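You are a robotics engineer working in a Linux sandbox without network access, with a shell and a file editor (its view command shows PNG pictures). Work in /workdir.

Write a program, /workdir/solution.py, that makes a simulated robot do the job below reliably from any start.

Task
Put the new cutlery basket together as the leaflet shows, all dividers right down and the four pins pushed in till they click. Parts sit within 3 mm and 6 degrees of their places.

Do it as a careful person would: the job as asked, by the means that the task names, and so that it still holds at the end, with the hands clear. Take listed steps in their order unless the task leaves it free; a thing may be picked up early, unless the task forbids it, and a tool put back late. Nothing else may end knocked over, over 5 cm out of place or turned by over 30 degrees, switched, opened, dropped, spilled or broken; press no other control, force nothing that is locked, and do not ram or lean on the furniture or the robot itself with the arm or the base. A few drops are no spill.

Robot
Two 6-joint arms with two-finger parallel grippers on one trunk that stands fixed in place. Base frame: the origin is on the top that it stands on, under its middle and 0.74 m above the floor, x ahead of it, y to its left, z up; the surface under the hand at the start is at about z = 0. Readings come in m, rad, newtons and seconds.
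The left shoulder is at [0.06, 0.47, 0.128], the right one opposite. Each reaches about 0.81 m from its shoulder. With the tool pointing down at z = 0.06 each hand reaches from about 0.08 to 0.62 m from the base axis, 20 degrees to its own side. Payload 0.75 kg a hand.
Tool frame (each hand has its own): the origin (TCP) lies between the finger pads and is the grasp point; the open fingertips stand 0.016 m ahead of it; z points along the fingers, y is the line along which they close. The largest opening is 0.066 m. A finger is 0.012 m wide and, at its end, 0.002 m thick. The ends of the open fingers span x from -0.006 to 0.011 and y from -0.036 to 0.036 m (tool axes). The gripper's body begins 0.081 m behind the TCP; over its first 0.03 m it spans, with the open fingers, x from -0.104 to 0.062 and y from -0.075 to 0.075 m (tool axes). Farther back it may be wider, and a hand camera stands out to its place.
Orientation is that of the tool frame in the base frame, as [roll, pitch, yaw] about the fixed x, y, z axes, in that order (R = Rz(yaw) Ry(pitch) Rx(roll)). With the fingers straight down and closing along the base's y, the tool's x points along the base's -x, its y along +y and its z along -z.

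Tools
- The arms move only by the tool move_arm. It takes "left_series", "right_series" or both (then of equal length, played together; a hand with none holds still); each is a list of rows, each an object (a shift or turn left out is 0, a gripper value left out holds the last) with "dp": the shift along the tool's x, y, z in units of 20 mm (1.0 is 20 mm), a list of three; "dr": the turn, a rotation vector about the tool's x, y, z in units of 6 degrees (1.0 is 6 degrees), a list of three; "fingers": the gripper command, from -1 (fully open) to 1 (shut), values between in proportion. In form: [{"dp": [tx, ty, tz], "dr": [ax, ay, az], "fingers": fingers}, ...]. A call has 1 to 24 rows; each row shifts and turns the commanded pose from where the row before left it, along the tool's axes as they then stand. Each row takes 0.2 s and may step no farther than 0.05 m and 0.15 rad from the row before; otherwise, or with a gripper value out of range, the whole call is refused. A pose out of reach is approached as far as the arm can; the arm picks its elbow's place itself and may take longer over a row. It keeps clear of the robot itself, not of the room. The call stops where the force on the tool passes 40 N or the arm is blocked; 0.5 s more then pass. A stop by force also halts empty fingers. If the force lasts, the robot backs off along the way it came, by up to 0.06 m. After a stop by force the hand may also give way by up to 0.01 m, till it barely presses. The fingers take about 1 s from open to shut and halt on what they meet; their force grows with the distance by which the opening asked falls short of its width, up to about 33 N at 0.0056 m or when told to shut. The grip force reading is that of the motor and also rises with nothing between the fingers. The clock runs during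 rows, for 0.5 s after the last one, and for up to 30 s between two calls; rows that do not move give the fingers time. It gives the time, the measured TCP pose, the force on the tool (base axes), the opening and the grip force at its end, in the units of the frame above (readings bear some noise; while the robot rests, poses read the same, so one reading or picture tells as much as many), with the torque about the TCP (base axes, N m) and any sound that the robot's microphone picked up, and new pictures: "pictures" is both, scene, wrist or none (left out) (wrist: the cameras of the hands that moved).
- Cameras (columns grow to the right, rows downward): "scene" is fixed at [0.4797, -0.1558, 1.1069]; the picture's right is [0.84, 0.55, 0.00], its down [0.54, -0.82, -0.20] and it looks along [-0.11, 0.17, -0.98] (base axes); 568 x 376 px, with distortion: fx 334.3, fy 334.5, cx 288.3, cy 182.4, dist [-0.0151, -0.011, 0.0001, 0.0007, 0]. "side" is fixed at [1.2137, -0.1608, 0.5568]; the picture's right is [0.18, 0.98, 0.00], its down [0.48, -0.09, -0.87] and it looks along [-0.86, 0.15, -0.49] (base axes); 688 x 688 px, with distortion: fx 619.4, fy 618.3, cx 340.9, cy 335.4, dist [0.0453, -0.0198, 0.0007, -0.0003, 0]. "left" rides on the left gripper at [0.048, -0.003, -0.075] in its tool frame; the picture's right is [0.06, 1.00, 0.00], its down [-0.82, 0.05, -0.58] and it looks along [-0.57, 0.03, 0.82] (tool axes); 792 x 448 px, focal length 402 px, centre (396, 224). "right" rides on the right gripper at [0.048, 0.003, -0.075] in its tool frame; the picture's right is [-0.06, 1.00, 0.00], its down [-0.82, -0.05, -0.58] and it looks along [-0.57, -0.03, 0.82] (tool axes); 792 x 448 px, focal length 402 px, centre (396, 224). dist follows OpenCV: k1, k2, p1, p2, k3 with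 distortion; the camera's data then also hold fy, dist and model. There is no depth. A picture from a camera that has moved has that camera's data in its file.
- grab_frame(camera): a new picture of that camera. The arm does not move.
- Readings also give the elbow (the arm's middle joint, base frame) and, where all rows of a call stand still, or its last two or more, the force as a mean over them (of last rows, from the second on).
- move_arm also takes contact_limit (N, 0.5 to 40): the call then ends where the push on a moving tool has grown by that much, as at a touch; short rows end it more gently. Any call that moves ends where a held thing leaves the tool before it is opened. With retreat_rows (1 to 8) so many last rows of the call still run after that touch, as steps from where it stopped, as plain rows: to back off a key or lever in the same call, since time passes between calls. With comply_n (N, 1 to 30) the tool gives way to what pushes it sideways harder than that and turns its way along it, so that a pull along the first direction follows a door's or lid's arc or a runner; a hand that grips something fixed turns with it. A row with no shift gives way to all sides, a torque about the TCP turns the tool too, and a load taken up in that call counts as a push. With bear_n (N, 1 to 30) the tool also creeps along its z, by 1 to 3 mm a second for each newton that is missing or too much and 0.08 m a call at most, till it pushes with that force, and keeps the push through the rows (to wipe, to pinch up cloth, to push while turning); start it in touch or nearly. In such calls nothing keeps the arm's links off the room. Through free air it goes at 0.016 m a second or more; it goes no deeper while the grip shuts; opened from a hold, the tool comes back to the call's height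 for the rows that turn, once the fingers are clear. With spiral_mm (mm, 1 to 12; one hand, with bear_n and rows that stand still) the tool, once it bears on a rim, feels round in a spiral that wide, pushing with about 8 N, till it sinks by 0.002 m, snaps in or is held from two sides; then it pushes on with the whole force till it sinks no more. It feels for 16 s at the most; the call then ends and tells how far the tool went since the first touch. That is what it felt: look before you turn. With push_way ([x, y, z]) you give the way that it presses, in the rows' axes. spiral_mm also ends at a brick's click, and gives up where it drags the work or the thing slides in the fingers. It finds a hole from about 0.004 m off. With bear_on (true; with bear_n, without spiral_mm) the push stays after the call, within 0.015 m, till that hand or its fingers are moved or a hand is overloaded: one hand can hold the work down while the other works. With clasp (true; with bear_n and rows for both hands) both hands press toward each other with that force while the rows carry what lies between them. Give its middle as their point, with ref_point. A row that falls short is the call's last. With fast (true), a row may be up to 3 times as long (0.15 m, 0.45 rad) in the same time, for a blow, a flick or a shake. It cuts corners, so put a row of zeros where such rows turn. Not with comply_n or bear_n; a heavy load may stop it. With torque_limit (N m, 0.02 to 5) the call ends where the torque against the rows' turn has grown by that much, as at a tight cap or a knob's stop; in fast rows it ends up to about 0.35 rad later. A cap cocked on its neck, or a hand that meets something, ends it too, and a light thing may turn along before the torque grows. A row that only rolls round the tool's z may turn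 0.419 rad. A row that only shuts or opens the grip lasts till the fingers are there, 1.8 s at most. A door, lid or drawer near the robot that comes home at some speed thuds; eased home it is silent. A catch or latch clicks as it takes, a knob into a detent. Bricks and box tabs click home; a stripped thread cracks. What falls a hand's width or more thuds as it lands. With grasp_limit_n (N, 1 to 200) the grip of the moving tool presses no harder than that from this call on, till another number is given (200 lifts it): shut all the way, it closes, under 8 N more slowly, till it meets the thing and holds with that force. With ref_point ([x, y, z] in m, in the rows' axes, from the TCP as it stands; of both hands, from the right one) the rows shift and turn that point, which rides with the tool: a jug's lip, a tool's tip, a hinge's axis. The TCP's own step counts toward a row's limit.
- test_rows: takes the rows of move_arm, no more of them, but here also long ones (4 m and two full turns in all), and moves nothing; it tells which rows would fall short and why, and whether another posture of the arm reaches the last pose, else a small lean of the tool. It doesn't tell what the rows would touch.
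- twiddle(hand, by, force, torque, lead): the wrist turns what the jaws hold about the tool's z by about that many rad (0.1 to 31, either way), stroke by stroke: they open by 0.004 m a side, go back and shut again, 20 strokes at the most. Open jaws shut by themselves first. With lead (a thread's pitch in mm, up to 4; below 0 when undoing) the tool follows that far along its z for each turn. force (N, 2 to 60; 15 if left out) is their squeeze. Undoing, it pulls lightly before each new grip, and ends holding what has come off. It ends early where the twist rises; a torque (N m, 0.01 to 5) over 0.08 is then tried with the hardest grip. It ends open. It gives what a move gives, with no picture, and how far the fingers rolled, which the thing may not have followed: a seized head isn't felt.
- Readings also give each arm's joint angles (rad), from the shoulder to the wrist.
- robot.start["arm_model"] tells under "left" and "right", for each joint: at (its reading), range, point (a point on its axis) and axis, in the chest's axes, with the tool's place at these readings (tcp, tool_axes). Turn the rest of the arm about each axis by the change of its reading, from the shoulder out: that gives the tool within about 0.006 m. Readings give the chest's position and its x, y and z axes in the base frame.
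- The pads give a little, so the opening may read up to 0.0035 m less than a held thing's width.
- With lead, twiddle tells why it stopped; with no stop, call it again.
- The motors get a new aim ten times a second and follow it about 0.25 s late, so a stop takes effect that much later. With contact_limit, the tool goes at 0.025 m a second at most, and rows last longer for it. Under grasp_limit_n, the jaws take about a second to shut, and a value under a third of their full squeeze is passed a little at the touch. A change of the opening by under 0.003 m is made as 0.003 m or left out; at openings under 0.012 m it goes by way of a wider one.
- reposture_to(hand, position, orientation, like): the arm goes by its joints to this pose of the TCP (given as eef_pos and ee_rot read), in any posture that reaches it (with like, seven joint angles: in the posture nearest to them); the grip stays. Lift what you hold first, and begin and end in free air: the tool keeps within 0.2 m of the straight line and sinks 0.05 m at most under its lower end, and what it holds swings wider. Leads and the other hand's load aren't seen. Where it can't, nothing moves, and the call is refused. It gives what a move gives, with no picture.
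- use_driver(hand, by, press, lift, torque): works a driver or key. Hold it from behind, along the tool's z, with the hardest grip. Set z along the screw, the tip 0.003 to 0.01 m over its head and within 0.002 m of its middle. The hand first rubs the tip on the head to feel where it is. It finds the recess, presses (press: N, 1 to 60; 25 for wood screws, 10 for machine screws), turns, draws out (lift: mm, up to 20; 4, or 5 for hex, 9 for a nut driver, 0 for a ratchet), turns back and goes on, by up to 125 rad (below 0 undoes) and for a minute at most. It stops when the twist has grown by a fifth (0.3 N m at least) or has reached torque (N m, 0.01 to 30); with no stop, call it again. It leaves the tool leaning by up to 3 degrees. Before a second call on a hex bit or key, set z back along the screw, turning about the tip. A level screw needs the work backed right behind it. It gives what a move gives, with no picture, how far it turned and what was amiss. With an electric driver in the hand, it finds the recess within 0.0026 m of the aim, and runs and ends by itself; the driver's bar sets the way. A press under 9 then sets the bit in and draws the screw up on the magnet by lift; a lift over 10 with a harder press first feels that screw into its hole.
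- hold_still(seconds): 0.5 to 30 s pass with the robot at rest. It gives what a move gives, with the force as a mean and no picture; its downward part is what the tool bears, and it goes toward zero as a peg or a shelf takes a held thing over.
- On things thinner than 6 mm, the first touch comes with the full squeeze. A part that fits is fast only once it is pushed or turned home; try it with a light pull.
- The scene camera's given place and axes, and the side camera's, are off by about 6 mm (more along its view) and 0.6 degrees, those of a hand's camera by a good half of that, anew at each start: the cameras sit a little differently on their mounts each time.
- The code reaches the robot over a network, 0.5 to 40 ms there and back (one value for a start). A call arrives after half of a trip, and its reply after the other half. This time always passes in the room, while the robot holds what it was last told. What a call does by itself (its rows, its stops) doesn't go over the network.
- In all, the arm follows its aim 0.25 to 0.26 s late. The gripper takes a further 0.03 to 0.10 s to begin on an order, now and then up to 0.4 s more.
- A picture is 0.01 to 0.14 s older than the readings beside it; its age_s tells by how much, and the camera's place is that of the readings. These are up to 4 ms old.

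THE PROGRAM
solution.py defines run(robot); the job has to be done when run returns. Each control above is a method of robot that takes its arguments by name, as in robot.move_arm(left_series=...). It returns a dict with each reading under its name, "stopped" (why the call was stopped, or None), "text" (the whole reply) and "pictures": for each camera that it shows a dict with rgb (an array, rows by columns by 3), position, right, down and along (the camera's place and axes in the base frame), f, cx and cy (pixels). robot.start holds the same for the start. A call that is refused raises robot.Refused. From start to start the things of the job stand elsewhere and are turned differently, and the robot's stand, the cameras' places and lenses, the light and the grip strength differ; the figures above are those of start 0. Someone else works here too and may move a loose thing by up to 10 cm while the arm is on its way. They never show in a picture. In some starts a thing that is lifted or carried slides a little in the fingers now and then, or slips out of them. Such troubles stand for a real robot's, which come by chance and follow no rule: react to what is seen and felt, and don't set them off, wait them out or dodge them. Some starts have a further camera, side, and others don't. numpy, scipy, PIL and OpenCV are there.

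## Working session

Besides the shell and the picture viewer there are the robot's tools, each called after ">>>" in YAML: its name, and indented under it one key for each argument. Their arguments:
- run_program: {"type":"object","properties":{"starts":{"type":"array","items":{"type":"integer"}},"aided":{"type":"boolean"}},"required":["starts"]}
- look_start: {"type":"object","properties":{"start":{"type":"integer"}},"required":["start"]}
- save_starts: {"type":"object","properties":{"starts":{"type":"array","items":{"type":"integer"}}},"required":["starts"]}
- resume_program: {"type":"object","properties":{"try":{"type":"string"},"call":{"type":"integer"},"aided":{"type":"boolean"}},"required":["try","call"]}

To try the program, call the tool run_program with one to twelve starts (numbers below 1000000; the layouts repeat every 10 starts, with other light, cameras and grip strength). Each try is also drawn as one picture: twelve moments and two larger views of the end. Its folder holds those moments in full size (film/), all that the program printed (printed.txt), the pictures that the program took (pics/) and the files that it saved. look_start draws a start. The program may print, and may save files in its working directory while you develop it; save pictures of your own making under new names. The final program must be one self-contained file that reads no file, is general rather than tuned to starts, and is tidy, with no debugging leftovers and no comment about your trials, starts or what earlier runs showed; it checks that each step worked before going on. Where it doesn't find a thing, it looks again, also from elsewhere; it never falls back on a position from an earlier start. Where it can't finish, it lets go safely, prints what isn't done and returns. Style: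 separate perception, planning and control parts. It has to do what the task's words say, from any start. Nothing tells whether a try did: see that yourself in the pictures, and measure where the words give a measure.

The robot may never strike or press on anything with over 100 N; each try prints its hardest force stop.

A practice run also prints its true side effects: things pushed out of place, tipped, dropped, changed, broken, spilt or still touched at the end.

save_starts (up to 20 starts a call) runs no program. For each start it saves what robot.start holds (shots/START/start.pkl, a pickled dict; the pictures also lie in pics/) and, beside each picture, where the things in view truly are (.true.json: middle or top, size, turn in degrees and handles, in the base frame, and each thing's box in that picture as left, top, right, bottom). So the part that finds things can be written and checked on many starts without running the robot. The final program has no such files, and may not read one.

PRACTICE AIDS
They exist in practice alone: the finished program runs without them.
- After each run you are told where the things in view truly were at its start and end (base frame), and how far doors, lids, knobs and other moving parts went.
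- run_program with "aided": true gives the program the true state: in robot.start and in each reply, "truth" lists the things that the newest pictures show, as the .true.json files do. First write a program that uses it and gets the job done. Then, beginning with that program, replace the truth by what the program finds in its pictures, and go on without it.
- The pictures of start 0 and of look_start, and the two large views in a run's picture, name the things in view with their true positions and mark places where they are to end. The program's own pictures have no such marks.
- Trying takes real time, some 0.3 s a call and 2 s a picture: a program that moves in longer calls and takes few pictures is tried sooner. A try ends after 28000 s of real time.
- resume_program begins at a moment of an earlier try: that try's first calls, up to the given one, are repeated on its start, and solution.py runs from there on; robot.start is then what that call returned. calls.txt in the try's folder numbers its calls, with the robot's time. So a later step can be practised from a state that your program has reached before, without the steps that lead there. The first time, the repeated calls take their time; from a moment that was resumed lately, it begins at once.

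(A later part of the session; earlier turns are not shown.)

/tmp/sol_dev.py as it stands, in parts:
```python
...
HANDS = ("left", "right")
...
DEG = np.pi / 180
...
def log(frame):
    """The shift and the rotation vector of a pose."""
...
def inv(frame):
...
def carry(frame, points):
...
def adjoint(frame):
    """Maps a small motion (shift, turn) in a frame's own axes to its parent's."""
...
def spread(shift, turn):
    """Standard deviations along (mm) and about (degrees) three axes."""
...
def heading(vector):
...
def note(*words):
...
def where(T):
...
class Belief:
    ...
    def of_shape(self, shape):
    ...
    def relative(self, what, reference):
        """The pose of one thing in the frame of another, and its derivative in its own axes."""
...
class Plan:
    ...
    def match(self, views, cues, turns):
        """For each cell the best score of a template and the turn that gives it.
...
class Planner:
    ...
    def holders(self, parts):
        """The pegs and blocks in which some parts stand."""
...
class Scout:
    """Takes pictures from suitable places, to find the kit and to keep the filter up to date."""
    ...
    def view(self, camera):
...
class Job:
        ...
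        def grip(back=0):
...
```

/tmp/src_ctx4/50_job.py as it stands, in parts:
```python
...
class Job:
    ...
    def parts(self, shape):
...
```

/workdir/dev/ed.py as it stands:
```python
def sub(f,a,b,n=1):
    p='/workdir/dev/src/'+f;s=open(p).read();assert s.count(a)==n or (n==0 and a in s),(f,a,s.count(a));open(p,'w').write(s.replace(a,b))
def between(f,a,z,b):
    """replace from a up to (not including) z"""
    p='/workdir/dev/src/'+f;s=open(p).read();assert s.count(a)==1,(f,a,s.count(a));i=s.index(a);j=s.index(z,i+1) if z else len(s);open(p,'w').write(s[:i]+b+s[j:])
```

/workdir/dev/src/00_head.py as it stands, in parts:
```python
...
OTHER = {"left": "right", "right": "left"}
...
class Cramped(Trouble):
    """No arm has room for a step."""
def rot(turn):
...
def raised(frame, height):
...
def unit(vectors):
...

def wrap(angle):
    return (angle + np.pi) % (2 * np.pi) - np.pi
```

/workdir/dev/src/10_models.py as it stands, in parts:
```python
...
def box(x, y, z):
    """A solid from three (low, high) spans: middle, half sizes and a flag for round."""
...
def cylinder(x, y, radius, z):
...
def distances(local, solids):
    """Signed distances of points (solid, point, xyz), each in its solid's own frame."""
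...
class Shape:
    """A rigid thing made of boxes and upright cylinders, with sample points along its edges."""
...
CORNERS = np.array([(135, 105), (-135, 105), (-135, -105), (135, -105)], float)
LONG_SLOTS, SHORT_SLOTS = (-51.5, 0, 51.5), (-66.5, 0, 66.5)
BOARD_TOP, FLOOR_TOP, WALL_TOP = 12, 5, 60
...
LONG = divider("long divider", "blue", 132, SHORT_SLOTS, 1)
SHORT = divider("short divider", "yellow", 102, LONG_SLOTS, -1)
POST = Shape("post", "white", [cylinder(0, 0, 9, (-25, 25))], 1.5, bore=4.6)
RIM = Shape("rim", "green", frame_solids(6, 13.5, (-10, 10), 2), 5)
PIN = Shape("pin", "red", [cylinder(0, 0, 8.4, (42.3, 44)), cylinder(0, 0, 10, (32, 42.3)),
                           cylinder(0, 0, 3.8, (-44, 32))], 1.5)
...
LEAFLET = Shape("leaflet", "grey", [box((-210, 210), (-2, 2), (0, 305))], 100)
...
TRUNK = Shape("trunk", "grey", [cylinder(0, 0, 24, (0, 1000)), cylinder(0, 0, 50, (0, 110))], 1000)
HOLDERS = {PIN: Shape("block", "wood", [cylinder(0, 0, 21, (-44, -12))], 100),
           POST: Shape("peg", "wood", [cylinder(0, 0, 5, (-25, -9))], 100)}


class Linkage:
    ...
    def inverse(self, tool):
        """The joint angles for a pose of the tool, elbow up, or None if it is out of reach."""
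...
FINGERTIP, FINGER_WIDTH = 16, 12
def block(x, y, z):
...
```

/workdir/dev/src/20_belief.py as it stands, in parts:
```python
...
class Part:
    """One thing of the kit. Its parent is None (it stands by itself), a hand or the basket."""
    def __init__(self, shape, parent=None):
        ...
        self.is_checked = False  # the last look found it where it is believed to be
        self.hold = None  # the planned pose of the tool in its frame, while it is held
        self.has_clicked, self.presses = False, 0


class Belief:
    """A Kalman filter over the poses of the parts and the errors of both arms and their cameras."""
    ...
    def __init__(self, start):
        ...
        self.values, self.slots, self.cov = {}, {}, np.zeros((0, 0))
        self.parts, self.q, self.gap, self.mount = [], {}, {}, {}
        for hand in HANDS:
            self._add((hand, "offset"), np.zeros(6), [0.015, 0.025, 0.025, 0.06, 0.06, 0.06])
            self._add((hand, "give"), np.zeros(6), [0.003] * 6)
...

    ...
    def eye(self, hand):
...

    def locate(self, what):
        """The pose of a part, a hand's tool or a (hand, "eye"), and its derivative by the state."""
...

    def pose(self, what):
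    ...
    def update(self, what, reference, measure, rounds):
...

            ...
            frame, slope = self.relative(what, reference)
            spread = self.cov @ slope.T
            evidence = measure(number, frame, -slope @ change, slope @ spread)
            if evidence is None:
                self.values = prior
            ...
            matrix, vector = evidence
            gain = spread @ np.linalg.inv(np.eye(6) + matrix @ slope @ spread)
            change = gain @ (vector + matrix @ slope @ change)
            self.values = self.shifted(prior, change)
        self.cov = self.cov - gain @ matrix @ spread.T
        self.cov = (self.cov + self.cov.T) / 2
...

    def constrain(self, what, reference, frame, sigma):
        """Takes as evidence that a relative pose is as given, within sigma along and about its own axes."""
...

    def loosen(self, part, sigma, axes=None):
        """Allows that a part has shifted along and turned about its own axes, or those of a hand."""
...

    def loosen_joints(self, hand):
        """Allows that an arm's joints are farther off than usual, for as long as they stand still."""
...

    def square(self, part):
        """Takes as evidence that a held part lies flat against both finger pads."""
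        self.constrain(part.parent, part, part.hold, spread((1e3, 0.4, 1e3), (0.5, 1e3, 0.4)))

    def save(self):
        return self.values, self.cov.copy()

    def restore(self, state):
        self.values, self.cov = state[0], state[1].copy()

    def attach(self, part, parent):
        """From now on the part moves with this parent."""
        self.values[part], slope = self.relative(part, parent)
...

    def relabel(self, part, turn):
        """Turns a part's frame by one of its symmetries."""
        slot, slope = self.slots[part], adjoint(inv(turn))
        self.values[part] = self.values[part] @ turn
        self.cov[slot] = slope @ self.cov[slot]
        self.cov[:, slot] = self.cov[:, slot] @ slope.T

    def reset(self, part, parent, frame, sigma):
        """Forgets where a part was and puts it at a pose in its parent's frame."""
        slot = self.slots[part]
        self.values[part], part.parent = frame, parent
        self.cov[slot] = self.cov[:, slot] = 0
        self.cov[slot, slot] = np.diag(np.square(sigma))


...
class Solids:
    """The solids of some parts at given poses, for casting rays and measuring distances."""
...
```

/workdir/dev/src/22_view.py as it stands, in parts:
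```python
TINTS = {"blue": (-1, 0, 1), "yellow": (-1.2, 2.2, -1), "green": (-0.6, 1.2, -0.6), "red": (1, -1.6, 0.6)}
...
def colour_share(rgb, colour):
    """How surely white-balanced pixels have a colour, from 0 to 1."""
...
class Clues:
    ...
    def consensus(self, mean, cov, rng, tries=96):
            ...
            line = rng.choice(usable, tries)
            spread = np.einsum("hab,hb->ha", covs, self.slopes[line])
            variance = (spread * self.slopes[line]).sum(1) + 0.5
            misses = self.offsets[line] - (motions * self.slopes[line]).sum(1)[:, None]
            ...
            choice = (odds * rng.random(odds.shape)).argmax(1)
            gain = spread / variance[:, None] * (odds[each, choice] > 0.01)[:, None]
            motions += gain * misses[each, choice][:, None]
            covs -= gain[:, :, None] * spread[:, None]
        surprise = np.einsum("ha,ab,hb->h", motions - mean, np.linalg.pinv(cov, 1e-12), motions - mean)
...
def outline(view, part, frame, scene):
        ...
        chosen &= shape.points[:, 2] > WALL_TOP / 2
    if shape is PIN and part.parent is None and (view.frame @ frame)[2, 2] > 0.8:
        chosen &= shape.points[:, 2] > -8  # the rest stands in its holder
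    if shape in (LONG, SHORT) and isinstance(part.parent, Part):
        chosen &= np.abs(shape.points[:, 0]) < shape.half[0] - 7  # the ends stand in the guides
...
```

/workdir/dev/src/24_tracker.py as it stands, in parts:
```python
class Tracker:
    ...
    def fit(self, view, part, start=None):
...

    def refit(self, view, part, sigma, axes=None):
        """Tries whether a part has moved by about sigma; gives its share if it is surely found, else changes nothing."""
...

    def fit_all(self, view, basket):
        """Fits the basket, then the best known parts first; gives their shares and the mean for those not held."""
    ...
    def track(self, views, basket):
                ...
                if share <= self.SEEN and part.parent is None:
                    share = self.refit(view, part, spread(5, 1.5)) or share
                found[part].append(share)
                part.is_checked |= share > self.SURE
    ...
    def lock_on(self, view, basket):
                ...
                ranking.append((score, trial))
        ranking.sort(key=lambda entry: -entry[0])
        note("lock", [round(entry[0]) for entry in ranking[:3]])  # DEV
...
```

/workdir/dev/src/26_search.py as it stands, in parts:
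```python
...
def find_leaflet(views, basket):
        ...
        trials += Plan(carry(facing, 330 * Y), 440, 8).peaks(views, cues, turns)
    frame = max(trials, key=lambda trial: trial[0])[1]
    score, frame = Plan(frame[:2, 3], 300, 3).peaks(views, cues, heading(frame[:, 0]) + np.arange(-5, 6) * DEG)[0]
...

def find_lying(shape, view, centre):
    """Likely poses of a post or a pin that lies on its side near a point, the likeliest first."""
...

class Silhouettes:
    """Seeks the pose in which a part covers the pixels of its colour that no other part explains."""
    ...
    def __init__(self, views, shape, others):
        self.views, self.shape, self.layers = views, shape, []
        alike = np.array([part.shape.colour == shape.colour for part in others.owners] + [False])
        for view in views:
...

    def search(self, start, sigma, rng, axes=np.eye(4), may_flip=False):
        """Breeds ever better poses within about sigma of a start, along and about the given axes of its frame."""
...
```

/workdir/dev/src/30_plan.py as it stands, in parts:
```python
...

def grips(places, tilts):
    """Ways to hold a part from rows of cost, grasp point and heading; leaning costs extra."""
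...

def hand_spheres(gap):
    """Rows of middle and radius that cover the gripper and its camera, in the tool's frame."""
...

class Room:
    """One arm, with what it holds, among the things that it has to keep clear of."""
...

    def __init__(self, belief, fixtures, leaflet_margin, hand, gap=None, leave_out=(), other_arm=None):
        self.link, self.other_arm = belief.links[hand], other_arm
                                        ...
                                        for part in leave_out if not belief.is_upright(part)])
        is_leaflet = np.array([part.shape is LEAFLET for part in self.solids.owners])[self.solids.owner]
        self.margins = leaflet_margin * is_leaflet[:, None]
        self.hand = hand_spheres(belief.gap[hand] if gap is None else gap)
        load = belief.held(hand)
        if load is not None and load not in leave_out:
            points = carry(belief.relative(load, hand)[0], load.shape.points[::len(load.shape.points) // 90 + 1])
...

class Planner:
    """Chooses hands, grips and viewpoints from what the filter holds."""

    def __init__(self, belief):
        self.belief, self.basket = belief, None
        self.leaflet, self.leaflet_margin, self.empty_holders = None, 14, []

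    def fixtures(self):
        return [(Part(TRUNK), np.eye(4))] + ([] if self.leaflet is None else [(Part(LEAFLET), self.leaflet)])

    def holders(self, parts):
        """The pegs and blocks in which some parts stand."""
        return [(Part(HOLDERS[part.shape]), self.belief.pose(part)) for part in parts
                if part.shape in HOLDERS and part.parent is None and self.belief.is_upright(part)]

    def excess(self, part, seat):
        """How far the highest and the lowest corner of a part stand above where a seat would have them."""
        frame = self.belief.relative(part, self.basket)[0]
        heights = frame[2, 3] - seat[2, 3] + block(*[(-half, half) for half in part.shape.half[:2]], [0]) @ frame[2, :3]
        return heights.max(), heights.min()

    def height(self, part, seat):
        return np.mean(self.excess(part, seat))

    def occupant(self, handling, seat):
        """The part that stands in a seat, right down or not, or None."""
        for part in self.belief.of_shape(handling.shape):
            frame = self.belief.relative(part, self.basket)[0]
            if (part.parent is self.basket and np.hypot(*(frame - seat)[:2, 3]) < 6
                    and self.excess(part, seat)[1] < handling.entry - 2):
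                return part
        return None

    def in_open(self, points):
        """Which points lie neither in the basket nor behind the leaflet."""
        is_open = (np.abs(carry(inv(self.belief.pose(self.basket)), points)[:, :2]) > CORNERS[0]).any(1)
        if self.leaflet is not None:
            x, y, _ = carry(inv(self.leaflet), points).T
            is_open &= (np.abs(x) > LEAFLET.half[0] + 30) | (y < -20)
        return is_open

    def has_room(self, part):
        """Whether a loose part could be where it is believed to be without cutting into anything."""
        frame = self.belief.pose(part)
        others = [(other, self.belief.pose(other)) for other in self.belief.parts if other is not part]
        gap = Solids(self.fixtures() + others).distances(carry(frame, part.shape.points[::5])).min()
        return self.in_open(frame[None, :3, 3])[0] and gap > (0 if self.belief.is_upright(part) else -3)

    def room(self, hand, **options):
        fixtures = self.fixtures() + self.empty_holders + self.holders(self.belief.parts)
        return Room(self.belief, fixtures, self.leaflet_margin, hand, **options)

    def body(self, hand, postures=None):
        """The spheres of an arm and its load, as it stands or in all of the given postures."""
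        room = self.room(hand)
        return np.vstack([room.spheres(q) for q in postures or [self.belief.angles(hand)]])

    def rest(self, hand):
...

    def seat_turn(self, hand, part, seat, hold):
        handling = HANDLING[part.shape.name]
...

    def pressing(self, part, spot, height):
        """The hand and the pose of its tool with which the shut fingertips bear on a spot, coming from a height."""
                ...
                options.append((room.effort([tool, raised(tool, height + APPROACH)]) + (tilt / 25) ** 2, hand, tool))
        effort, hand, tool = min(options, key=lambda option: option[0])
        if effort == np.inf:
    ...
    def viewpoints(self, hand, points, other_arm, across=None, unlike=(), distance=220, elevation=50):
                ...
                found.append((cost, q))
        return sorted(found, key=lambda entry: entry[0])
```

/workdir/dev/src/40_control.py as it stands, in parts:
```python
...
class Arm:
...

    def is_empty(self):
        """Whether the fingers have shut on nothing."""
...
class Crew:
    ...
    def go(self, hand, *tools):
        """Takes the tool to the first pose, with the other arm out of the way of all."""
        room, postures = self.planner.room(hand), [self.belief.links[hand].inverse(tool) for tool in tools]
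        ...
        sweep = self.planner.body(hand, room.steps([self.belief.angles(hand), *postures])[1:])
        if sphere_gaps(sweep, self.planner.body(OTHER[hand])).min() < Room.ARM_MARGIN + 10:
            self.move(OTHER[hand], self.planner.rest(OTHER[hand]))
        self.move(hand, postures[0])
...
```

```bash
cd /workdir && cat > /tmp/st.py <<'E'
import re,glob,collections,numpy as np
own=collections.defaultdict(list); oth=collections.defaultdict(list); low=collections.defaultdict(list)
for r in "017_start101 017_start102 017_start108 017_start109 016_start30 016_start41".split():
    kind=None; last=None
    for l in open(f"runs/{r}/notes.txt"):
        m=re.match(r"\d+ (long|short|post|rim|pin)( divider)? (left|right)",l)
        if m: kind=m[1]
        m=re.match(r"\d+\s+see (\w+) (\w\w) \[(.*?)\] ?(.*)",l)
        if m:
            s=[float(x) for x in m[3].split(",") if x.strip()]
            if s: own[m[2]].append(np.mean(s))
            for w in m[4].split():
                oth[w[:2]]+= [int(c) for c in w[2:]]
        m=re.match(r"\d+\s+lowered (\S+)",l)
        if m: last=float(m[1])
        m=re.match(r"\d+\s+seated \[(.*)\]",l)
        if m: low[kind].append((last,float(m[1].split()[2])))
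for k,v in own.items(): print(k,len(v),np.percentile(v,[2,10,25,50]).round(2))
for k,v in oth.items(): print(k,np.bincount(v,minlength=10))
for k,v in low.items(): print(k,np.array(v).max(0),np.array(v).min(0))
E
python3 /tmp/st.py; grep -n "see .* sh\|short" runs/017_start105/notes.txt | cut -c1-110 | sed -n 1,26p
```

```text
lo 150 [0.68 0.74 0.77 0.85]
sh 170 [0.6  0.69 0.75 0.83]
ri 47 [0.26 0.66 0.78 0.82]
pi 241 [0.7  0.76 0.79 0.84]
ba 10 [0.69 0.72 0.78 0.84]
po 199 [0.   0.73 0.78 0.85]
ba [  0   0   0   2  21  54 142 232 340 291]
lo [   3    1    1    9    5   20  123  358 1134  661]
sh [  1   1   4   2  10  32 115 283 527 756]
pi [   1    0    1    3    1   17   15   33  371 1112]
ri [  0   1   2   2   1   5  13 107 265 262]
po [  0   1   7  31  33  31  51  88 245 347]
long [0.9 1.1] [-0.2 -2.3]
short [1.  1.1] [-1.9 -0.8]
post [1.6 1.1] [-1.2 -1.5]
rim [0.6 0.2] [-0.3 -0.1]
pin [51.9 47.5] [45.7 45.6]
21:16 short divider [(0.3, '(-334,-39,0|-90)'), (0.26, '(166,20,0|-90)'), (0.22, '(-377,-22,0|-90)')]
22:16  add short divider (-334,-39,37|-90) False False
23:16  add short divider (166,20,37|-90) False False
24:16  add short divider (-377,-22,37|-90) False False
34:19    see r lo [0.9] ba9 lo8 lo8 sh8 sh5
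38:22    see l sh [0.21] ba8 lo7 lo7 lo8 sh7 sh6 pi9
42:25    see r sh [0.43] ba8 lo9 lo7 ri3 pi8 pi9
46:27    see l sh [0.23] ba8
53:30    see r sh [0.69] lo8 lo8 lo9 sh8
54:30 short divider [(0.72, '(-402,-35,0|-90)'), (0.7, '(-362,-37,0|-90)'), (0.23, '(-426,-173,0|-110)'), (0.2
55:30  add short divider (-362,-35,37|-90) True False
59:32    see r sh [0.58] ba8 lo9 lo8 lo7 sh5 ri3 sh5
63:34    see r sh [0.7] lo8 lo8 lo9 sh9 sh8
68:36 short divider []
73:39 short divider []
78:41 short divider []
82:44    see l pi [0.97] ba9 lo8 lo8 lo7 pi9 pi9 pi8 sh6
83:44 short divider []
89:46 short divider []
94:48    see l ba [0.91] lo9 lo8 lo9 pi9 pi7 pi9 sh5
95:48 short divider [(0.41, '(-439,-25,0|-92)'), (0.33, '(-465,-25,0|-88)'), (0.23, '(-418,-59,0|-68)'), (0.21
96:48  add short divider (-401,16,37|-95) True False
101:50    see l ba [0.96] lo8 lo7 lo8 pi9 pi9 pi9 pi9 sh6 sh4
106:52    see l ba [0.79] lo9 lo8 lo8 pi9 pi9 pi8 pi9 po9 po9 po9 sh6 sh5
113:55    see r lo [0.84] ba8 lo8 lo8 sh8
122:66    see lr lo [0.93, 0.63] ba89 lo8 lo9 pi9 pi9 pi9 sh5 sh7 ri9
```

```bash
cd /workdir/dev
cat > /tmp/e1.py <<'E'
import sys; sys.path.insert(0,'/workdir/dev')
from ed import *
sub('10_models.py','''HOLDERS = {PIN: Shape("block", "wood", [cylinder(0, 0, 21, (-44, -12))], 100),
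           POST: Shape("peg", "wood", [cylinder(0, 0, 5, (-25, -9))], 100)}
''','''CLIPS = Shape("clips", "wood", [box((x - 8, x + 8), (y - 3, y + 3), (-25, -9)) for x in (-80, 80) for y in (-6, 6)], 100)
HOLDERS = {LONG: CLIPS, SHORT: CLIPS, POST: Shape("peg", "wood", [cylinder(0, 0, 5, (-25, -9))], 100),
           PIN: Shape("block", "wood", [cylinder(0, 0, 21, (-44, -12))], 100)}
END_FOR_END = pose(turn=np.pi * X)
''')
f='20_belief.py'
sub(f,'''        self.hold = None  # the planned pose of the tool in its frame, while it is held
''','''        self.is_astray = False  # it has fallen, and may lie anyhow
        self.grip = None  # how it is meant to be held, while it is
''')
sub(f,'''        self.parts, self.q, self.gap, self.mount = [], {}, {}, {}
''','''        self.parts, self.q, self.gap, self.mount = [], {}, {}, {}
        self.leaflet, self.empty_holders = None, []
''')
sub(f,'''    def locate(self, what):''','''    def holders(self, parts):
        """The clips, pegs and blocks in which some parts stand, each with its pose."""
        return [(Part(HOLDERS[part.shape]), self.pose(part)) for part in parts
                if part.shape in HOLDERS and part.parent is None and not part.is_astray]

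    def solids(self, leave_out=(), with_holders=True):
        """All that is known to be in the room, but for some parts."""
        placed = [(Part(TRUNK), np.eye(4))] + [(part, self.pose(part)) for part in self.parts if part not in leave_out]
        if self.leaflet is not None:
            placed.append((Part(LEAFLET), self.leaflet))
        return Solids(placed + (self.empty_holders + self.holders(self.parts) if with_holders else []))

    def axes(self, part):
        """The axes in which a part is apt to move, in its own frame: those of the hand that holds it, else level ones."""
        frame = self.pose(part)
        level = pose(frame[:3, 3], heading(frame[:, 0]) * Z)
        return inv(frame) @ (self.pose(part.parent) if part.parent in HANDS else level)

    def locate(self, what):''')
between(f,'    def loosen(self, part','    def loosen_joints','''    def loosen(self, part, sigma):
        """Allows that a part has shifted and turned by about sigma."""
        slopes = adjoint(self.axes(part)) * sigma
        self.cov[self.slots[part], self.slots[part]] += slopes @ slopes.T

''')
between(f,'    def square(self','    def attach','''    def square(self, part):
        """Takes as evidence that a held part lies flat against both finger pads, if it is held like that."""
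        if not part.grip.by_edges:
            self.constrain(part.parent, part, part.grip.hold, spread((1e3, 0.4, 1e3), (0.5, 1e3, 0.4)))

    def save(self):
        return dict(self.values), self.cov.copy()

    def restore(self, state):
        self.values, self.cov = dict(state[0]), state[1].copy()

''')
sub(f,'''    def relabel(self, part, turn):
        """Turns a part's frame by one of its symmetries."""
        slot, slope = self.slots[part], adjoint(inv(turn))
        self.values[part] = self.values[part] @ turn
''','''    def displace(self, part, motion):
        """Moves a part by a known motion in its own frame."""
        slot, slope = self.slots[part], adjoint(inv(motion))
        self.values[part] = self.values[part] @ motion
''')
sub(f,'''        """Forgets where a part was and puts it at a pose in its parent's frame."""
        slot = self.slots[part]
        self.values[part], part.parent = frame, parent
        self.cov[slot] = self.cov[:, slot] = 0
        self.cov[slot, slot] = np.diag(np.square(sigma))
''','''        """Forgets where a part was and puts it near a pose in its parent's frame."""
        self.values[part], part.parent = frame, parent
        self.cov[self.slots[part]] = self.cov[:, self.slots[part]] = 0
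        self.loosen(part, sigma)
''')
sub(f,'''            spread = self.cov @ slope.T
            evidence = measure(number, frame, -slope @ change, slope @ spread)
''','''            cross = self.cov @ slope.T
            evidence = measure(number, frame, -slope @ change, slope @ cross)
''')
sub(f,'gain = spread @ np.linalg.inv(np.eye(6) + matrix @ slope @ spread)','gain = cross @ np.linalg.inv(np.eye(6) + matrix @ slope @ cross)')
sub(f,'gain @ matrix @ spread.T','gain @ matrix @ cross.T')
sub('22_view.py','''            spread = np.einsum("hab,hb->ha", covs, self.slopes[line])
            variance = (spread * self.slopes[line]).sum(1) + 0.5''','''            cross = np.einsum("hab,hb->ha", covs, self.slopes[line])
            variance = (cross * self.slopes[line]).sum(1) + 0.5''')
sub('22_view.py','gain = spread / variance','gain = cross / variance')
sub('22_view.py','gain[:, :, None] * spread[:, None]','gain[:, :, None] * cross[:, None]')
sub('22_view.py','''    if shape is PIN and part.parent is None and (view.frame @ frame)[2, 2] > 0.8:''','''    if shape is PIN and part.parent is None and (view.frame @ frame)[2, 2] > 0.8:''')

f='24_tracker.py'
between(f,'    def refit(self','    def fit_all','''    def refit(self, view, part, sigma):
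        """Tries whether a part has moved by about sigma; gives its share if it is surely found, else changes nothing."""
        state = self.belief.save()
        self.belief.loosen(part, sigma)
        before = self.belief.pose(part)  # DEV
        share = self.fit(view, part)
        if (share or 0) > self.SURE:
            note("   refit", part.shape.name, log(inv(before) @ self.belief.pose(part)) / spread(1, 1))  # DEV
            return share
        self.belief.restore(state)
        return None

    def seek(self, views, part, sigma, shares):
        """Looks for a part within about sigma, which may be far; gives better shares or else the given ones.

        A part of a telling colour is sought by its silhouette first, and a fallen one also the other way up.
        """
        latest = {view.hand: view for view in views}.values()
        if part.shape.colour not in TINTS:
            if max(shares, default=0) > self.SEEN:
                return shares
            return [self.refit(view, part, np.minimum(sigma, spread(12, 6))) or 0 for view in latest]
        before = self.belief.pose(part)  # DEV
        frame = Silhouettes(views, part.shape, self.belief.solids([part])).search(
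            self.belief.pose(part), self.belief.axes(part), sigma, self.rng)
        state = self.belief.save()
        options = [(np.mean(shares or [0]) + 0.1, shares, state)]
        for trial in [frame, frame @ END_FOR_END][:1 + part.is_astray]:
            self.belief.reset(part, part.parent, inv(self.belief.pose(part.parent)) @ trial, np.minimum(sigma, spread(4, 3)))
            found = [share for view in latest if (share := self.fit(view, part)) is not None]
            note("   seek", part.shape.name, log(inv(before) @ self.belief.pose(part)) / spread(1, 1), np.array(shares) * 10, np.array(found) * 10)  # DEV
            if max(found, default=0) > self.SEEN:
                options.append((np.mean(found), found, self.belief.save()))
            self.belief.restore(state)
        _, shares, state = max(options, key=lambda option: option[0])
        self.belief.restore(state)
        return shares

''')
sub(f,'''                    share = self.refit(view, part, spread(5, 1.5)) or share
''','''                    share = self.refit(view, part, spread((5, 5, 0.3), (0.2, 0.2, 1.5))) or share
                    part.is_checked &= share > 0.3
''')

f='26_search.py'
between(f,'def find_lying(','class Silhouettes','''def find_lying_posts(view, centre):
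    """Likely poses of posts that lie on their side near a point, the likeliest first."""
    axis, maps = np.linspace(-0.85, 0.85, 7) * POST.half[2], [colour_share(view.rgb, POST.colour)]
    template = [(block(axis, (-5, 0, 5), [11]), 1), (block(axis, (-14, 14), [9]), -0.7),
                (block((-32, 32), (-5, 5), [9]), -0.3)]
    cues = [(maps, points + BOARD_TOP * Z, weight) for points, weight in template]
    found = Plan(centre, 200, 2).peaks([view], cues, np.arange(0, 180, 5) * DEG, 4, 20)
    note("lying", [(round(s, 2), where(f)) for s, f in found if s > 0.2])  # DEV
    return [frame @ pose((BOARD_TOP + POST.half[0]) * Z, np.pi / 2 * Y) for score, frame in found if score > 0.2]


''')
sub(f,'''alike = np.array([part.shape.colour == shape.colour for part in others.owners] + [False])''','''alike = np.array([part.shape.colour == shape.colour or part.shape is LEAFLET for part in others.owners] + [False])''')
between(f,'    def search(self','','''    def search(self, start, axes, sigma, rng):
        """Breeds ever better poses within about sigma of a start, along and about the given axes of its frame."""
        def poses(genes):
            turns = (Rotation.from_matrix((start @ axes)[:3, :3]) * Rotation.from_euler("xyz", genes[:, 3:])
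                     * Rotation.from_matrix(axes[:3, :3].T))
            return turns, carry(start @ axes, genes[:, :3]) - turns.apply(axes[:3, 3])

        genes = np.vstack([np.zeros(6), rng.normal(size=(4000, 6)) * sigma])
        for progress in np.linspace(0, 1, 30):
            scores = self.scores(*poses(genes), int(120 * 10 ** progress), min(0.2 + 1.5 * progress, 1))
            best = genes[np.argsort(-scores)[:int(60 * 0.15 ** progress)]]
            young = best[rng.integers(0, len(best), int(900 * 0.2 ** progress))]
            step = np.minimum(sigma, spread(40, 30)) * 0.7 * 0.03 ** progress
            genes = np.vstack([best, young + rng.normal(size=young.shape) * step * rng.choice((0, 0.3, 1), young.shape)])
        turns, places = poses(genes[:1])
        return pose(places[0], turns.as_matrix()[0])
''')
E
python3 /tmp/e1.py && echo ok
```

```text
ok
```

```bash
cd /workdir/dev && cat > /tmp/e2.py <<'E'
import sys; sys.path.insert(0,'/workdir/dev')
from ed import *
sub('24_tracker.py','''A part of a telling colour is sought by its silhouette first, and a fallen one also the other way up.''','''A part of a telling colour is sought by its silhouette first, and a fallen divider also the other way up.''')
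sub('24_tracker.py','''[:1 + part.is_astray]:''','''[:1 + (part.is_astray and part.shape in DIVIDERS)]:''')
sub('10_models.py','''POST = Shape(''','''DIVIDERS = LONG, SHORT
POST = Shape(''')
sub('22_view.py','shape in (LONG, SHORT) and','shape in DIVIDERS and')
f='30_plan.py'
between(f,'def grips(places','def hand_spheres','''class Grip(collections.namedtuple("Grip", "cost hold width opening motion by_edges", defaults=(np.eye(4), False))):
    """A way to hold a part.

    hold: the tool's pose in the part's frame; width, opening: between the fingers when shut and on the way in;
    motion: of the part's frame as they shut, by a symmetry or because they stand it up; by_edges: not by its faces.
    """

    @property
    def tool(self):
        return self.motion @ self.hold

    def turned(self, turn):
        return self._replace(motion=turn @ self.motion)

    def flipped(self):
        """The same grip at the part's other edge."""
        return self._replace(hold=END_FOR_END @ self.hold, motion=END_FOR_END @ self.motion @ END_FOR_END)


def pinches(width, opening, places, tilts):
    """Grips from rows of cost, grasp point and heading; leaning costs extra."""
    return [Grip(cost + (tilt / 35) ** 2, pose(point, leaning(yaw * DEG, tilt * DEG)), width, opening)
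            for cost, point, yaw in places for tilt in tilts]


def lying_grips(width, waist):
    """Grips with the very fingertips at a point on the axis of a round part that lies on its side."""
    return [grip._replace(hold=grip.hold @ pose(-11.5 * Z)) for grip in pinches(width, 40, [(0, waist * Z, 0)], range(50, 91, 10))]


def plate_grips(places):
    """Grips for a divider that leans or lies: at either edge, tipping it up about the other, or across both."""
    found = []
    for x, angle in itertools.product(places, np.arange(-30, 31, 15) * DEG):
        cost, lift = (x / 70) ** 2 + (angle / 0.4) ** 2, 25 * abs(np.sin(angle))
        for grip in pinches(4, max(26, 4 * lift + 14), [(cost, (x, 0, 19), 0)], range(-10, 51, 10)):
            grip = grip._replace(motion=pose(-25 * Z, angle * X) @ pose(25 * Z))
            found += [grip, grip.flipped()]
        for grip in pinches(50 * np.cos(angle), 66, [(cost + 3, (x, 0, 0), 0)], range(0, 41, 20)):
            for side, reach in itertools.product((-1, 1), (-1, 3, 7)):
                hold = pose(turn=(side * np.pi / 2 + angle) * X) @ grip.hold @ pose((lift + reach - FINGERTIP) * Z)
                found.append(grip._replace(cost=grip.cost - reach / 6, hold=hold, by_edges=True))
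    return found


class Handling:
    """How one kind of part is gripped and seated.

    seats: its poses in the basket's frame; grips: for a part that stands; rescues: more for one that has fallen;
    spots: where its top may be pressed; entry: the way from first engagement down to the seat;
    slack: how far its underside may be off, along and about its axes (mm, degrees), when it goes in;
    short: how far above the seat it is let go, to be pressed home until it clicks.
    """

    def __init__(self, shape, seats, grips, rescues, spots, entry, slack, short=0):
        self.shape, self.seats, self.grips, self.rescues = shape, seats, grips, grips + rescues
        self.spots = [np.r_[spot, shape.half[2]] for spot in spots]
        self.entry, self.short, self.slack = entry, short, spread(slack[:3], slack[3:])
        self.turns = [pose(turn=angle * DEG * Z) for angle in range(0, 360, 15 if shape.is_round else 180)]
        self.foot = pose(-shape.half[2] * Z)


def corner_seats(height):
    return [pose((*corner, height)) for corner in CORNERS]


STEPS = [
    Handling(LONG, [pose((0, y, FLOOR_TOP + 25)) for y in LONG_SLOTS],
             pinches(4, 26, [(abs(x) / 30, (x, 0, 19), 0) for x in (-45, -20, 20, 45)], range(-10, 51, 10)),
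             plate_grips((-95, -45, -20, 20, 45, 95)),
             spots=[(-98, 0), (98, 0)], entry=55, slack=(1.2, 0.8, 4, 2, 0.9, 0.3)),
    Handling(SHORT, [pose((x, 0, FLOOR_TOP + 25), np.pi / 2 * Z) for x in SHORT_SLOTS],
             pinches(4, 26, [(abs(x) // 50, (x, 0, 19), 0) for x in (-76, -26, 26, 76)], range(-10, 41, 5)),
             plate_grips((-76, -26, 0, 26, 76)),
             spots=[(-76, 0), (76, 0)], entry=55, slack=(1.0, 0.8, 4, 2, 1.0, 0.4)),
    Handling(POST, corner_seats(75), pinches(18, 40, [(0, (0, 0, 19), 0)], range(0, 51, 10)),
             [grip.turned(turn) for grip in lying_grips(18, 15) for turn in (np.eye(4), END_FOR_END)],
             spots=[(0, 0)], entry=10, slack=(0.6, 0.6, 4, 1.5, 1.5, 30)),
    Handling(RIM, [pose(104 * Z)],
             pinches(6, 28, [(0, (0, 105, 11), 0), (0, (0, 105, 11), 180), (1, (135, 0, 11), 90), (1, (135, 0, 11), 270)],
                     range(0, 41, 10)), [],
             spots=CORNERS, entry=6, slack=(0.7, 0.7, 4, 0.7, 0.6, 0.25)),
    Handling(PIN, corner_seats(82), pinches(20, 40, [(0, (0, 0, 39), 0)], range(0, 81, 10)), lying_grips(20, 38),
             spots=[(0, 0)], entry=76, slack=(0.9, 0.9, 4, 1.2, 1.2, 30), short=52),
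]
HANDLING = {handling.shape.name: handling for handling in STEPS}
APPROACH = 55


''')
between(f,'    def __init__(self, belief, fixtures, leaflet_margin','        is_leaflet =','''    def __init__(self, belief, leaflet_margin, hand, gap=None, leave_out=(), other_arm=None, floor=BOARD_TOP):
        self.link, self.other_arm, self.floor = belief.links[hand], other_arm, floor
        load = belief.held(hand)
        self.solids = belief.solids([load, *leave_out])
''')
sub(f,'''        load = belief.held(hand)
        if load is not None and load not in leave_out:''','''        if load is not None and load not in leave_out:''')
between(f,'class Planner:','    def excess','''class Planner:
    """Chooses hands, grips and viewpoints from what the filter holds."""
    HANDOVER = 8  # what it costs to pass a divider from hand to hand

    def __init__(self, belief):
        self.belief, self.basket, self.leaflet_margin = belief, None, 14
        self.misses = collections.Counter()  # by hand and kind of grip

''')
between(f,'    def occupant(self','    def body(self','''    def occupant(self, handling, seat):
        """The part that stands in a seat, right down or not, or None."""
        for part in self.belief.of_shape(handling.shape):
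            frame = inv(seat) @ self.belief.relative(part, self.basket)[0]
            if (part.parent is self.basket and np.hypot(*frame[:2, 3]) < 6 and frame[2, 2] > np.cos(15 * DEG)
                    and (part.shape.is_round or abs(frame[1, 0]) < 0.06) and self.excess(part, seat)[1] < handling.entry - 2):
                return part
        return None

    def free_seats(self, handling):
        return [seat for seat in handling.seats if not self.occupant(handling, seat)]

    def in_basket(self, points):
        return (np.abs(carry(inv(self.belief.pose(self.basket)), points)[..., :2]) < CORNERS[0]).all(-1)

    def in_open(self, points):
        """Which points lie neither in the basket nor behind the leaflet."""
        is_open = ~self.in_basket(points)
        if self.belief.leaflet is not None:
            x, y, _ = carry(inv(self.belief.leaflet), points).T
            is_open &= (np.abs(x) > LEAFLET.half[0] + 30) | (y < -20)
        return is_open

    def has_room(self, part):
        """Whether a loose part could be where it is believed to be without cutting into anything."""
        frame = self.belief.pose(part)
        gap = self.belief.solids([part], with_holders=False).distances(carry(frame, part.shape.points[::5])).min()
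        return self.in_open(frame[None, :3, 3])[0] and gap > -3 * part.is_astray

    def room(self, hand, **options):
        return Room(self.belief, self.leaflet_margin, hand, **options)

''')
between(f,'    def seat_turn(self','    def pressing(self','''    def seating(self, hand, part, seats):
        """A function that gives, for a hold on a part, the effort and the part's pose for each of some seats."""
        handling, basket = HANDLING[part.shape.name], self.belief.pose(self.basket)
        rooms = [self.room(hand, gap=handling.grips[0].width + 12, leave_out=[part, self.occupant(handling, seat)])
                 for seat in seats]

        def options(hold):
            found = [self.best_turn(room, handling.turns, raised(basket @ seat, handling.short), hold,
                                    handling.entry - handling.short + 25) for room, seat in zip(rooms, seats)]
            return [(effort, seat @ turn) for (effort, turn), seat in zip(found, seats)]
        return options

    def destination(self, part, goal):
        """The pose in the basket to which a held part can go, in the planned seat if possible; or None."""
        hand, free = part.parent, self.free_seats(HANDLING[part.shape.name])
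        holds = [] if part.grip.by_edges else [self.belief.relative(hand, part)[0], part.grip.hold]
        for seats, hold in itertools.product(([goal], free), holds):
            effort, seat = min(self.seating(hand, part, seats)(hold), key=first, default=(np.inf, None))
            if effort < np.inf:
                return seat
        return None

    def lift(self, part):
        """How far a part has to rise before it is free."""
        if part.parent in HANDS:
            return 0
        return HANDLING[part.shape.name].entry + 15 if part.parent is self.basket else 60

    def transfers(self, parts, seats):
        """For each seat the best (cost, part, hand, grip, seat) with which one of the parts gets there, or None."""
        handling, best, astray = HANDLING[parts[0].shape.name], [None] * len(seats), parts[0].is_astray
        floor = min([BOARD_TOP] + [carry(self.belief.pose(part), part.shape.points)[:, 2].min() for part in parts if astray])
        handover = self.HANDOVER if astray and handling.shape in DIVIDERS else np.inf

        @functools.cache
        def room(hand, part, gap):
            return self.room(hand, gap=gap, leave_out=[] if astray else [part], floor=floor)

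        for hand in HANDS:
            seating = self.seating(hand, parts[0], seats)
            for grip in handling.rescues if astray else handling.grips:
                (effort, turn), part = min((self.best_turn(room(hand, part, grip.opening), handling.turns, self.belief.pose(part),
                                                           grip.tool, self.lift(part)), part) for part in parts)
                effort += grip.cost + 2 * self.misses[hand, grip.width, grip.opening] * astray
                if effort < max(transfer[0] if transfer else np.inf for transfer in best):
                    for k, (onward, _) in enumerate(seating(grip.hold)):
                        total = effort + (handover if grip.by_edges else min(onward, handover))
                        if total < (best[k][0] if best[k] else np.inf):
                            best[k] = total, part, hand, grip.turned(turn), seats[k]
        return best

    def next_transfer(self, handling, loose):
        """The part, hand, grip and seat that come next: a fallen part, else whatever serves the most awkward seat.

        A seat that no loose part can reach is served from another seat that one can reach.
        """
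        fallen = [part for part in loose if part.is_astray]
        loose, free = fallen or loose, self.free_seats(handling)
        options = self.transfers(loose, free)
        beyond = [seat for seat, transfer in zip(free, options) if transfer is None]
        if beyond and not handling.short and not (fallen and any(options)):
            movable = [part for seat in handling.seats
                       if (part := self.occupant(handling, seat)) and self.transfers(loose, [seat])[0]]
            if movable and any(relays := self.transfers(movable, beyond)):
                options = relays
        if not any(options):
            raise Cramped(f"no arm can bring a {handling.shape.name} to its place")
        return (min if fallen else max)(filter(None, options), key=first)[1:]

    def display(self, hand):
        """A pose of a hand's tool in which it shows its load over the basket."""
        room, basket = self.room(hand), self.belief.pose(self.basket)[:3, 3]
        outward = (basket - room.link.shoulder) * (1, 1, 0)
        tools = [pose(basket - back * unit(outward) + height * Z, leaning(heading(outward), tilt * DEG))
                 for back, height, tilt in itertools.product((0, 50, 100), (130, 170, 210), (0, 15, 30, 45))]
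        return min(tools, key=lambda tool: room.effort([tool]) + tool[2, 3] / 100)

    def takeovers(self, part):
        """The grips with which the other hand may take a held divider, to seat it or to pass it back; the best first."""
        handling, giver = HANDLING[part.shape.name], part.parent
        grips = [grip._replace(hold=turn @ grip.hold) for grip in handling.rescues for turn in handling.turns
                 if not grip.by_edges and np.allclose(grip.motion, np.eye(4))]

        def sweep(hold, gap):
            spheres = hand_spheres(gap)
            return np.vstack([np.c_[carry(hold, spheres[:, :3] - back * Z), spheres[:, 3]] for back in (0, APPROACH)])

        def seated(hand):
            seating = self.seating(hand, part, self.free_seats(handling))
            return np.array([grip.cost + min(seating(grip.hold), key=first)[0] for grip in grips])

        hands, own = [sweep(grip.hold, grip.opening) for grip in grips], sweep(self.belief.relative(giver, part)[0], part.grip.opening)
        costs, back = seated(OTHER[giver]), seated(giver)
        for k, grip in enumerate(grips):
            returned = min(back[j] + crowding(hands[k], hands[j]) for j in np.argsort(back)[:30])
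            costs[k] = crowding(hands[k], own) + min(costs[k], grip.cost + self.HANDOVER + returned)
        return [(costs[k], grips[k]) for k in np.argsort(costs) if costs[k] < np.inf]

    def handover(self, part):
        """The pose to which a hand brings its tool so that the other can take its divider, and the other's grip."""
        giver, taker, held = part.parent, OTHER[part.parent], self.belief.relative(part.parent, part)[0]
        giving, bare = self.room(giver), self.room(giver, gap=part.grip.opening, leave_out=[part])
        rng, middle, best = np.random.default_rng(sum(self.misses.values())), self.belief.pose(self.basket)[:3, 3], (np.inf,)
        for cost, grip in self.takeovers(part)[:40]:
            if cost + 2 > best[0]:
                break
            taking = self.room(taker, gap=grip.opening, leave_out=[part])
            downward = Rotation.align_vectors([-Z], [held[:3, 2] + grip.hold[:3, 2]])[0].as_matrix()
            for _ in range(1500):
                frame = pose(middle + rng.normal((0, 0, 150), (50, 50, 25)),
                             rot(rng.normal(0, 0.25, 3)) @ rot(rng.uniform(-np.pi, np.pi) * Z) @ downward)
                postures = giving.link.inverse(frame @ held), taking.link.inverse(frame @ grip.hold)
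                if giving.usable(postures[0]) and taking.usable(postures[1]):
                    total = cost + crowding(bare.spheres(postures[0]), taking.spheres(postures[1])) + frame[2, 3] / 100
                    for room, tool in ((giving, frame @ held), (taking, frame @ grip.hold)):
                        total += room.effort([tool, tool @ pose(-APPROACH * Z)]) if total < best[0] else 0
                    if total < best[0]:
                        best = total, frame @ held, grip
        if best[0] == np.inf:
            raise Cramped(f"a {part.shape.name} cannot be passed from hand to hand")
        note("  handover", round(best[0], 1), where(best[1]), log(best[2].hold) / spread(1, 1))  # DEV
        return best[1:]

''')
sub(f,'''class Room:''','''def crowding(spheres, others):
    """What it costs to bring two hands or arms this close together."""
    gap = sphere_gaps(spheres, others).min()
    return 40 / (gap - 15) if gap > Room.ARM_MARGIN else np.inf


class Room:''')
sub(f,'''                (effort, turn), part = min((self.best_turn(room(hand, part, grip.opening), handling.turns, self.belief.pose(part),
                                                           grip.tool, self.lift(part)), part) for part in parts)
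''','''                effort, turn, part = min([(*self.best_turn(room(hand, part, grip.opening), handling.turns, frames[part],
                                                           grip.tool, self.lift(part)), part) for part in parts], key=first)
''')
sub(f,'''        floor = min([BOARD_TOP] + [carry(self.belief.pose(part), part.shape.points)[:, 2].min() for part in parts if astray])
''','''        frames = {part: self.belief.pose(part) for part in parts}
        floor = min([BOARD_TOP] + [carry(frames[part], part.shape.points)[:, 2].min() for part in parts if astray])
''')
sub(f,'min(options, key=lambda option: option[0])','min(options, key=first)')
sub(f,'sorted(found, key=lambda entry: entry[0])','sorted(found, key=first)')
sub('24_tracker.py','max(options, key=lambda option: option[0])','max(options, key=first)')
sub('24_tracker.py','ranking.sort(key=lambda entry: -entry[0])','ranking.sort(key=first, reverse=True)')
sub('26_search.py','max(trials, key=lambda trial: trial[0])','max(trials, key=first)')
sub('40_control.py','key=lambda option: option[0]','key=first',2)
sub('00_head.py','''def wrap(angle):
    return (angle + np.pi) % (2 * np.pi) - np.pi
''','''def first(row):
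    return row[0]
''')
sub('40_control.py','''        """Takes the tool to the first pose, with the other arm out of the way of all."""''','''        """Takes the tool to the first pose, with the other arm out of the way of all unless it holds something."""''')
sub('40_control.py','''        if sphere_gaps(sweep, self.planner.body(OTHER[hand])).min() < Room.ARM_MARGIN + 10:
''','''        if sphere_gaps(sweep, self.planner.body(OTHER[hand])).min() < Room.ARM_MARGIN + 10 and not self.belief.held(OTHER[hand]):
''')
sub('40_control.py','''    def is_empty(self):''','''    def let_go(self, opening):
        """Opens the fingers, draws them back and opens them all the way."""
        self.fingers(opening)
        self.slide(self.belief.pose(self.hand) @ pose(-APPROACH * Z))
        self.fingers(self.FULL_OPENING)

    def is_empty(self):''')
E
python3 /tmp/e2.py && grep -n "wrap(" src/*.py *.py | head
```

```text
(no output)
```

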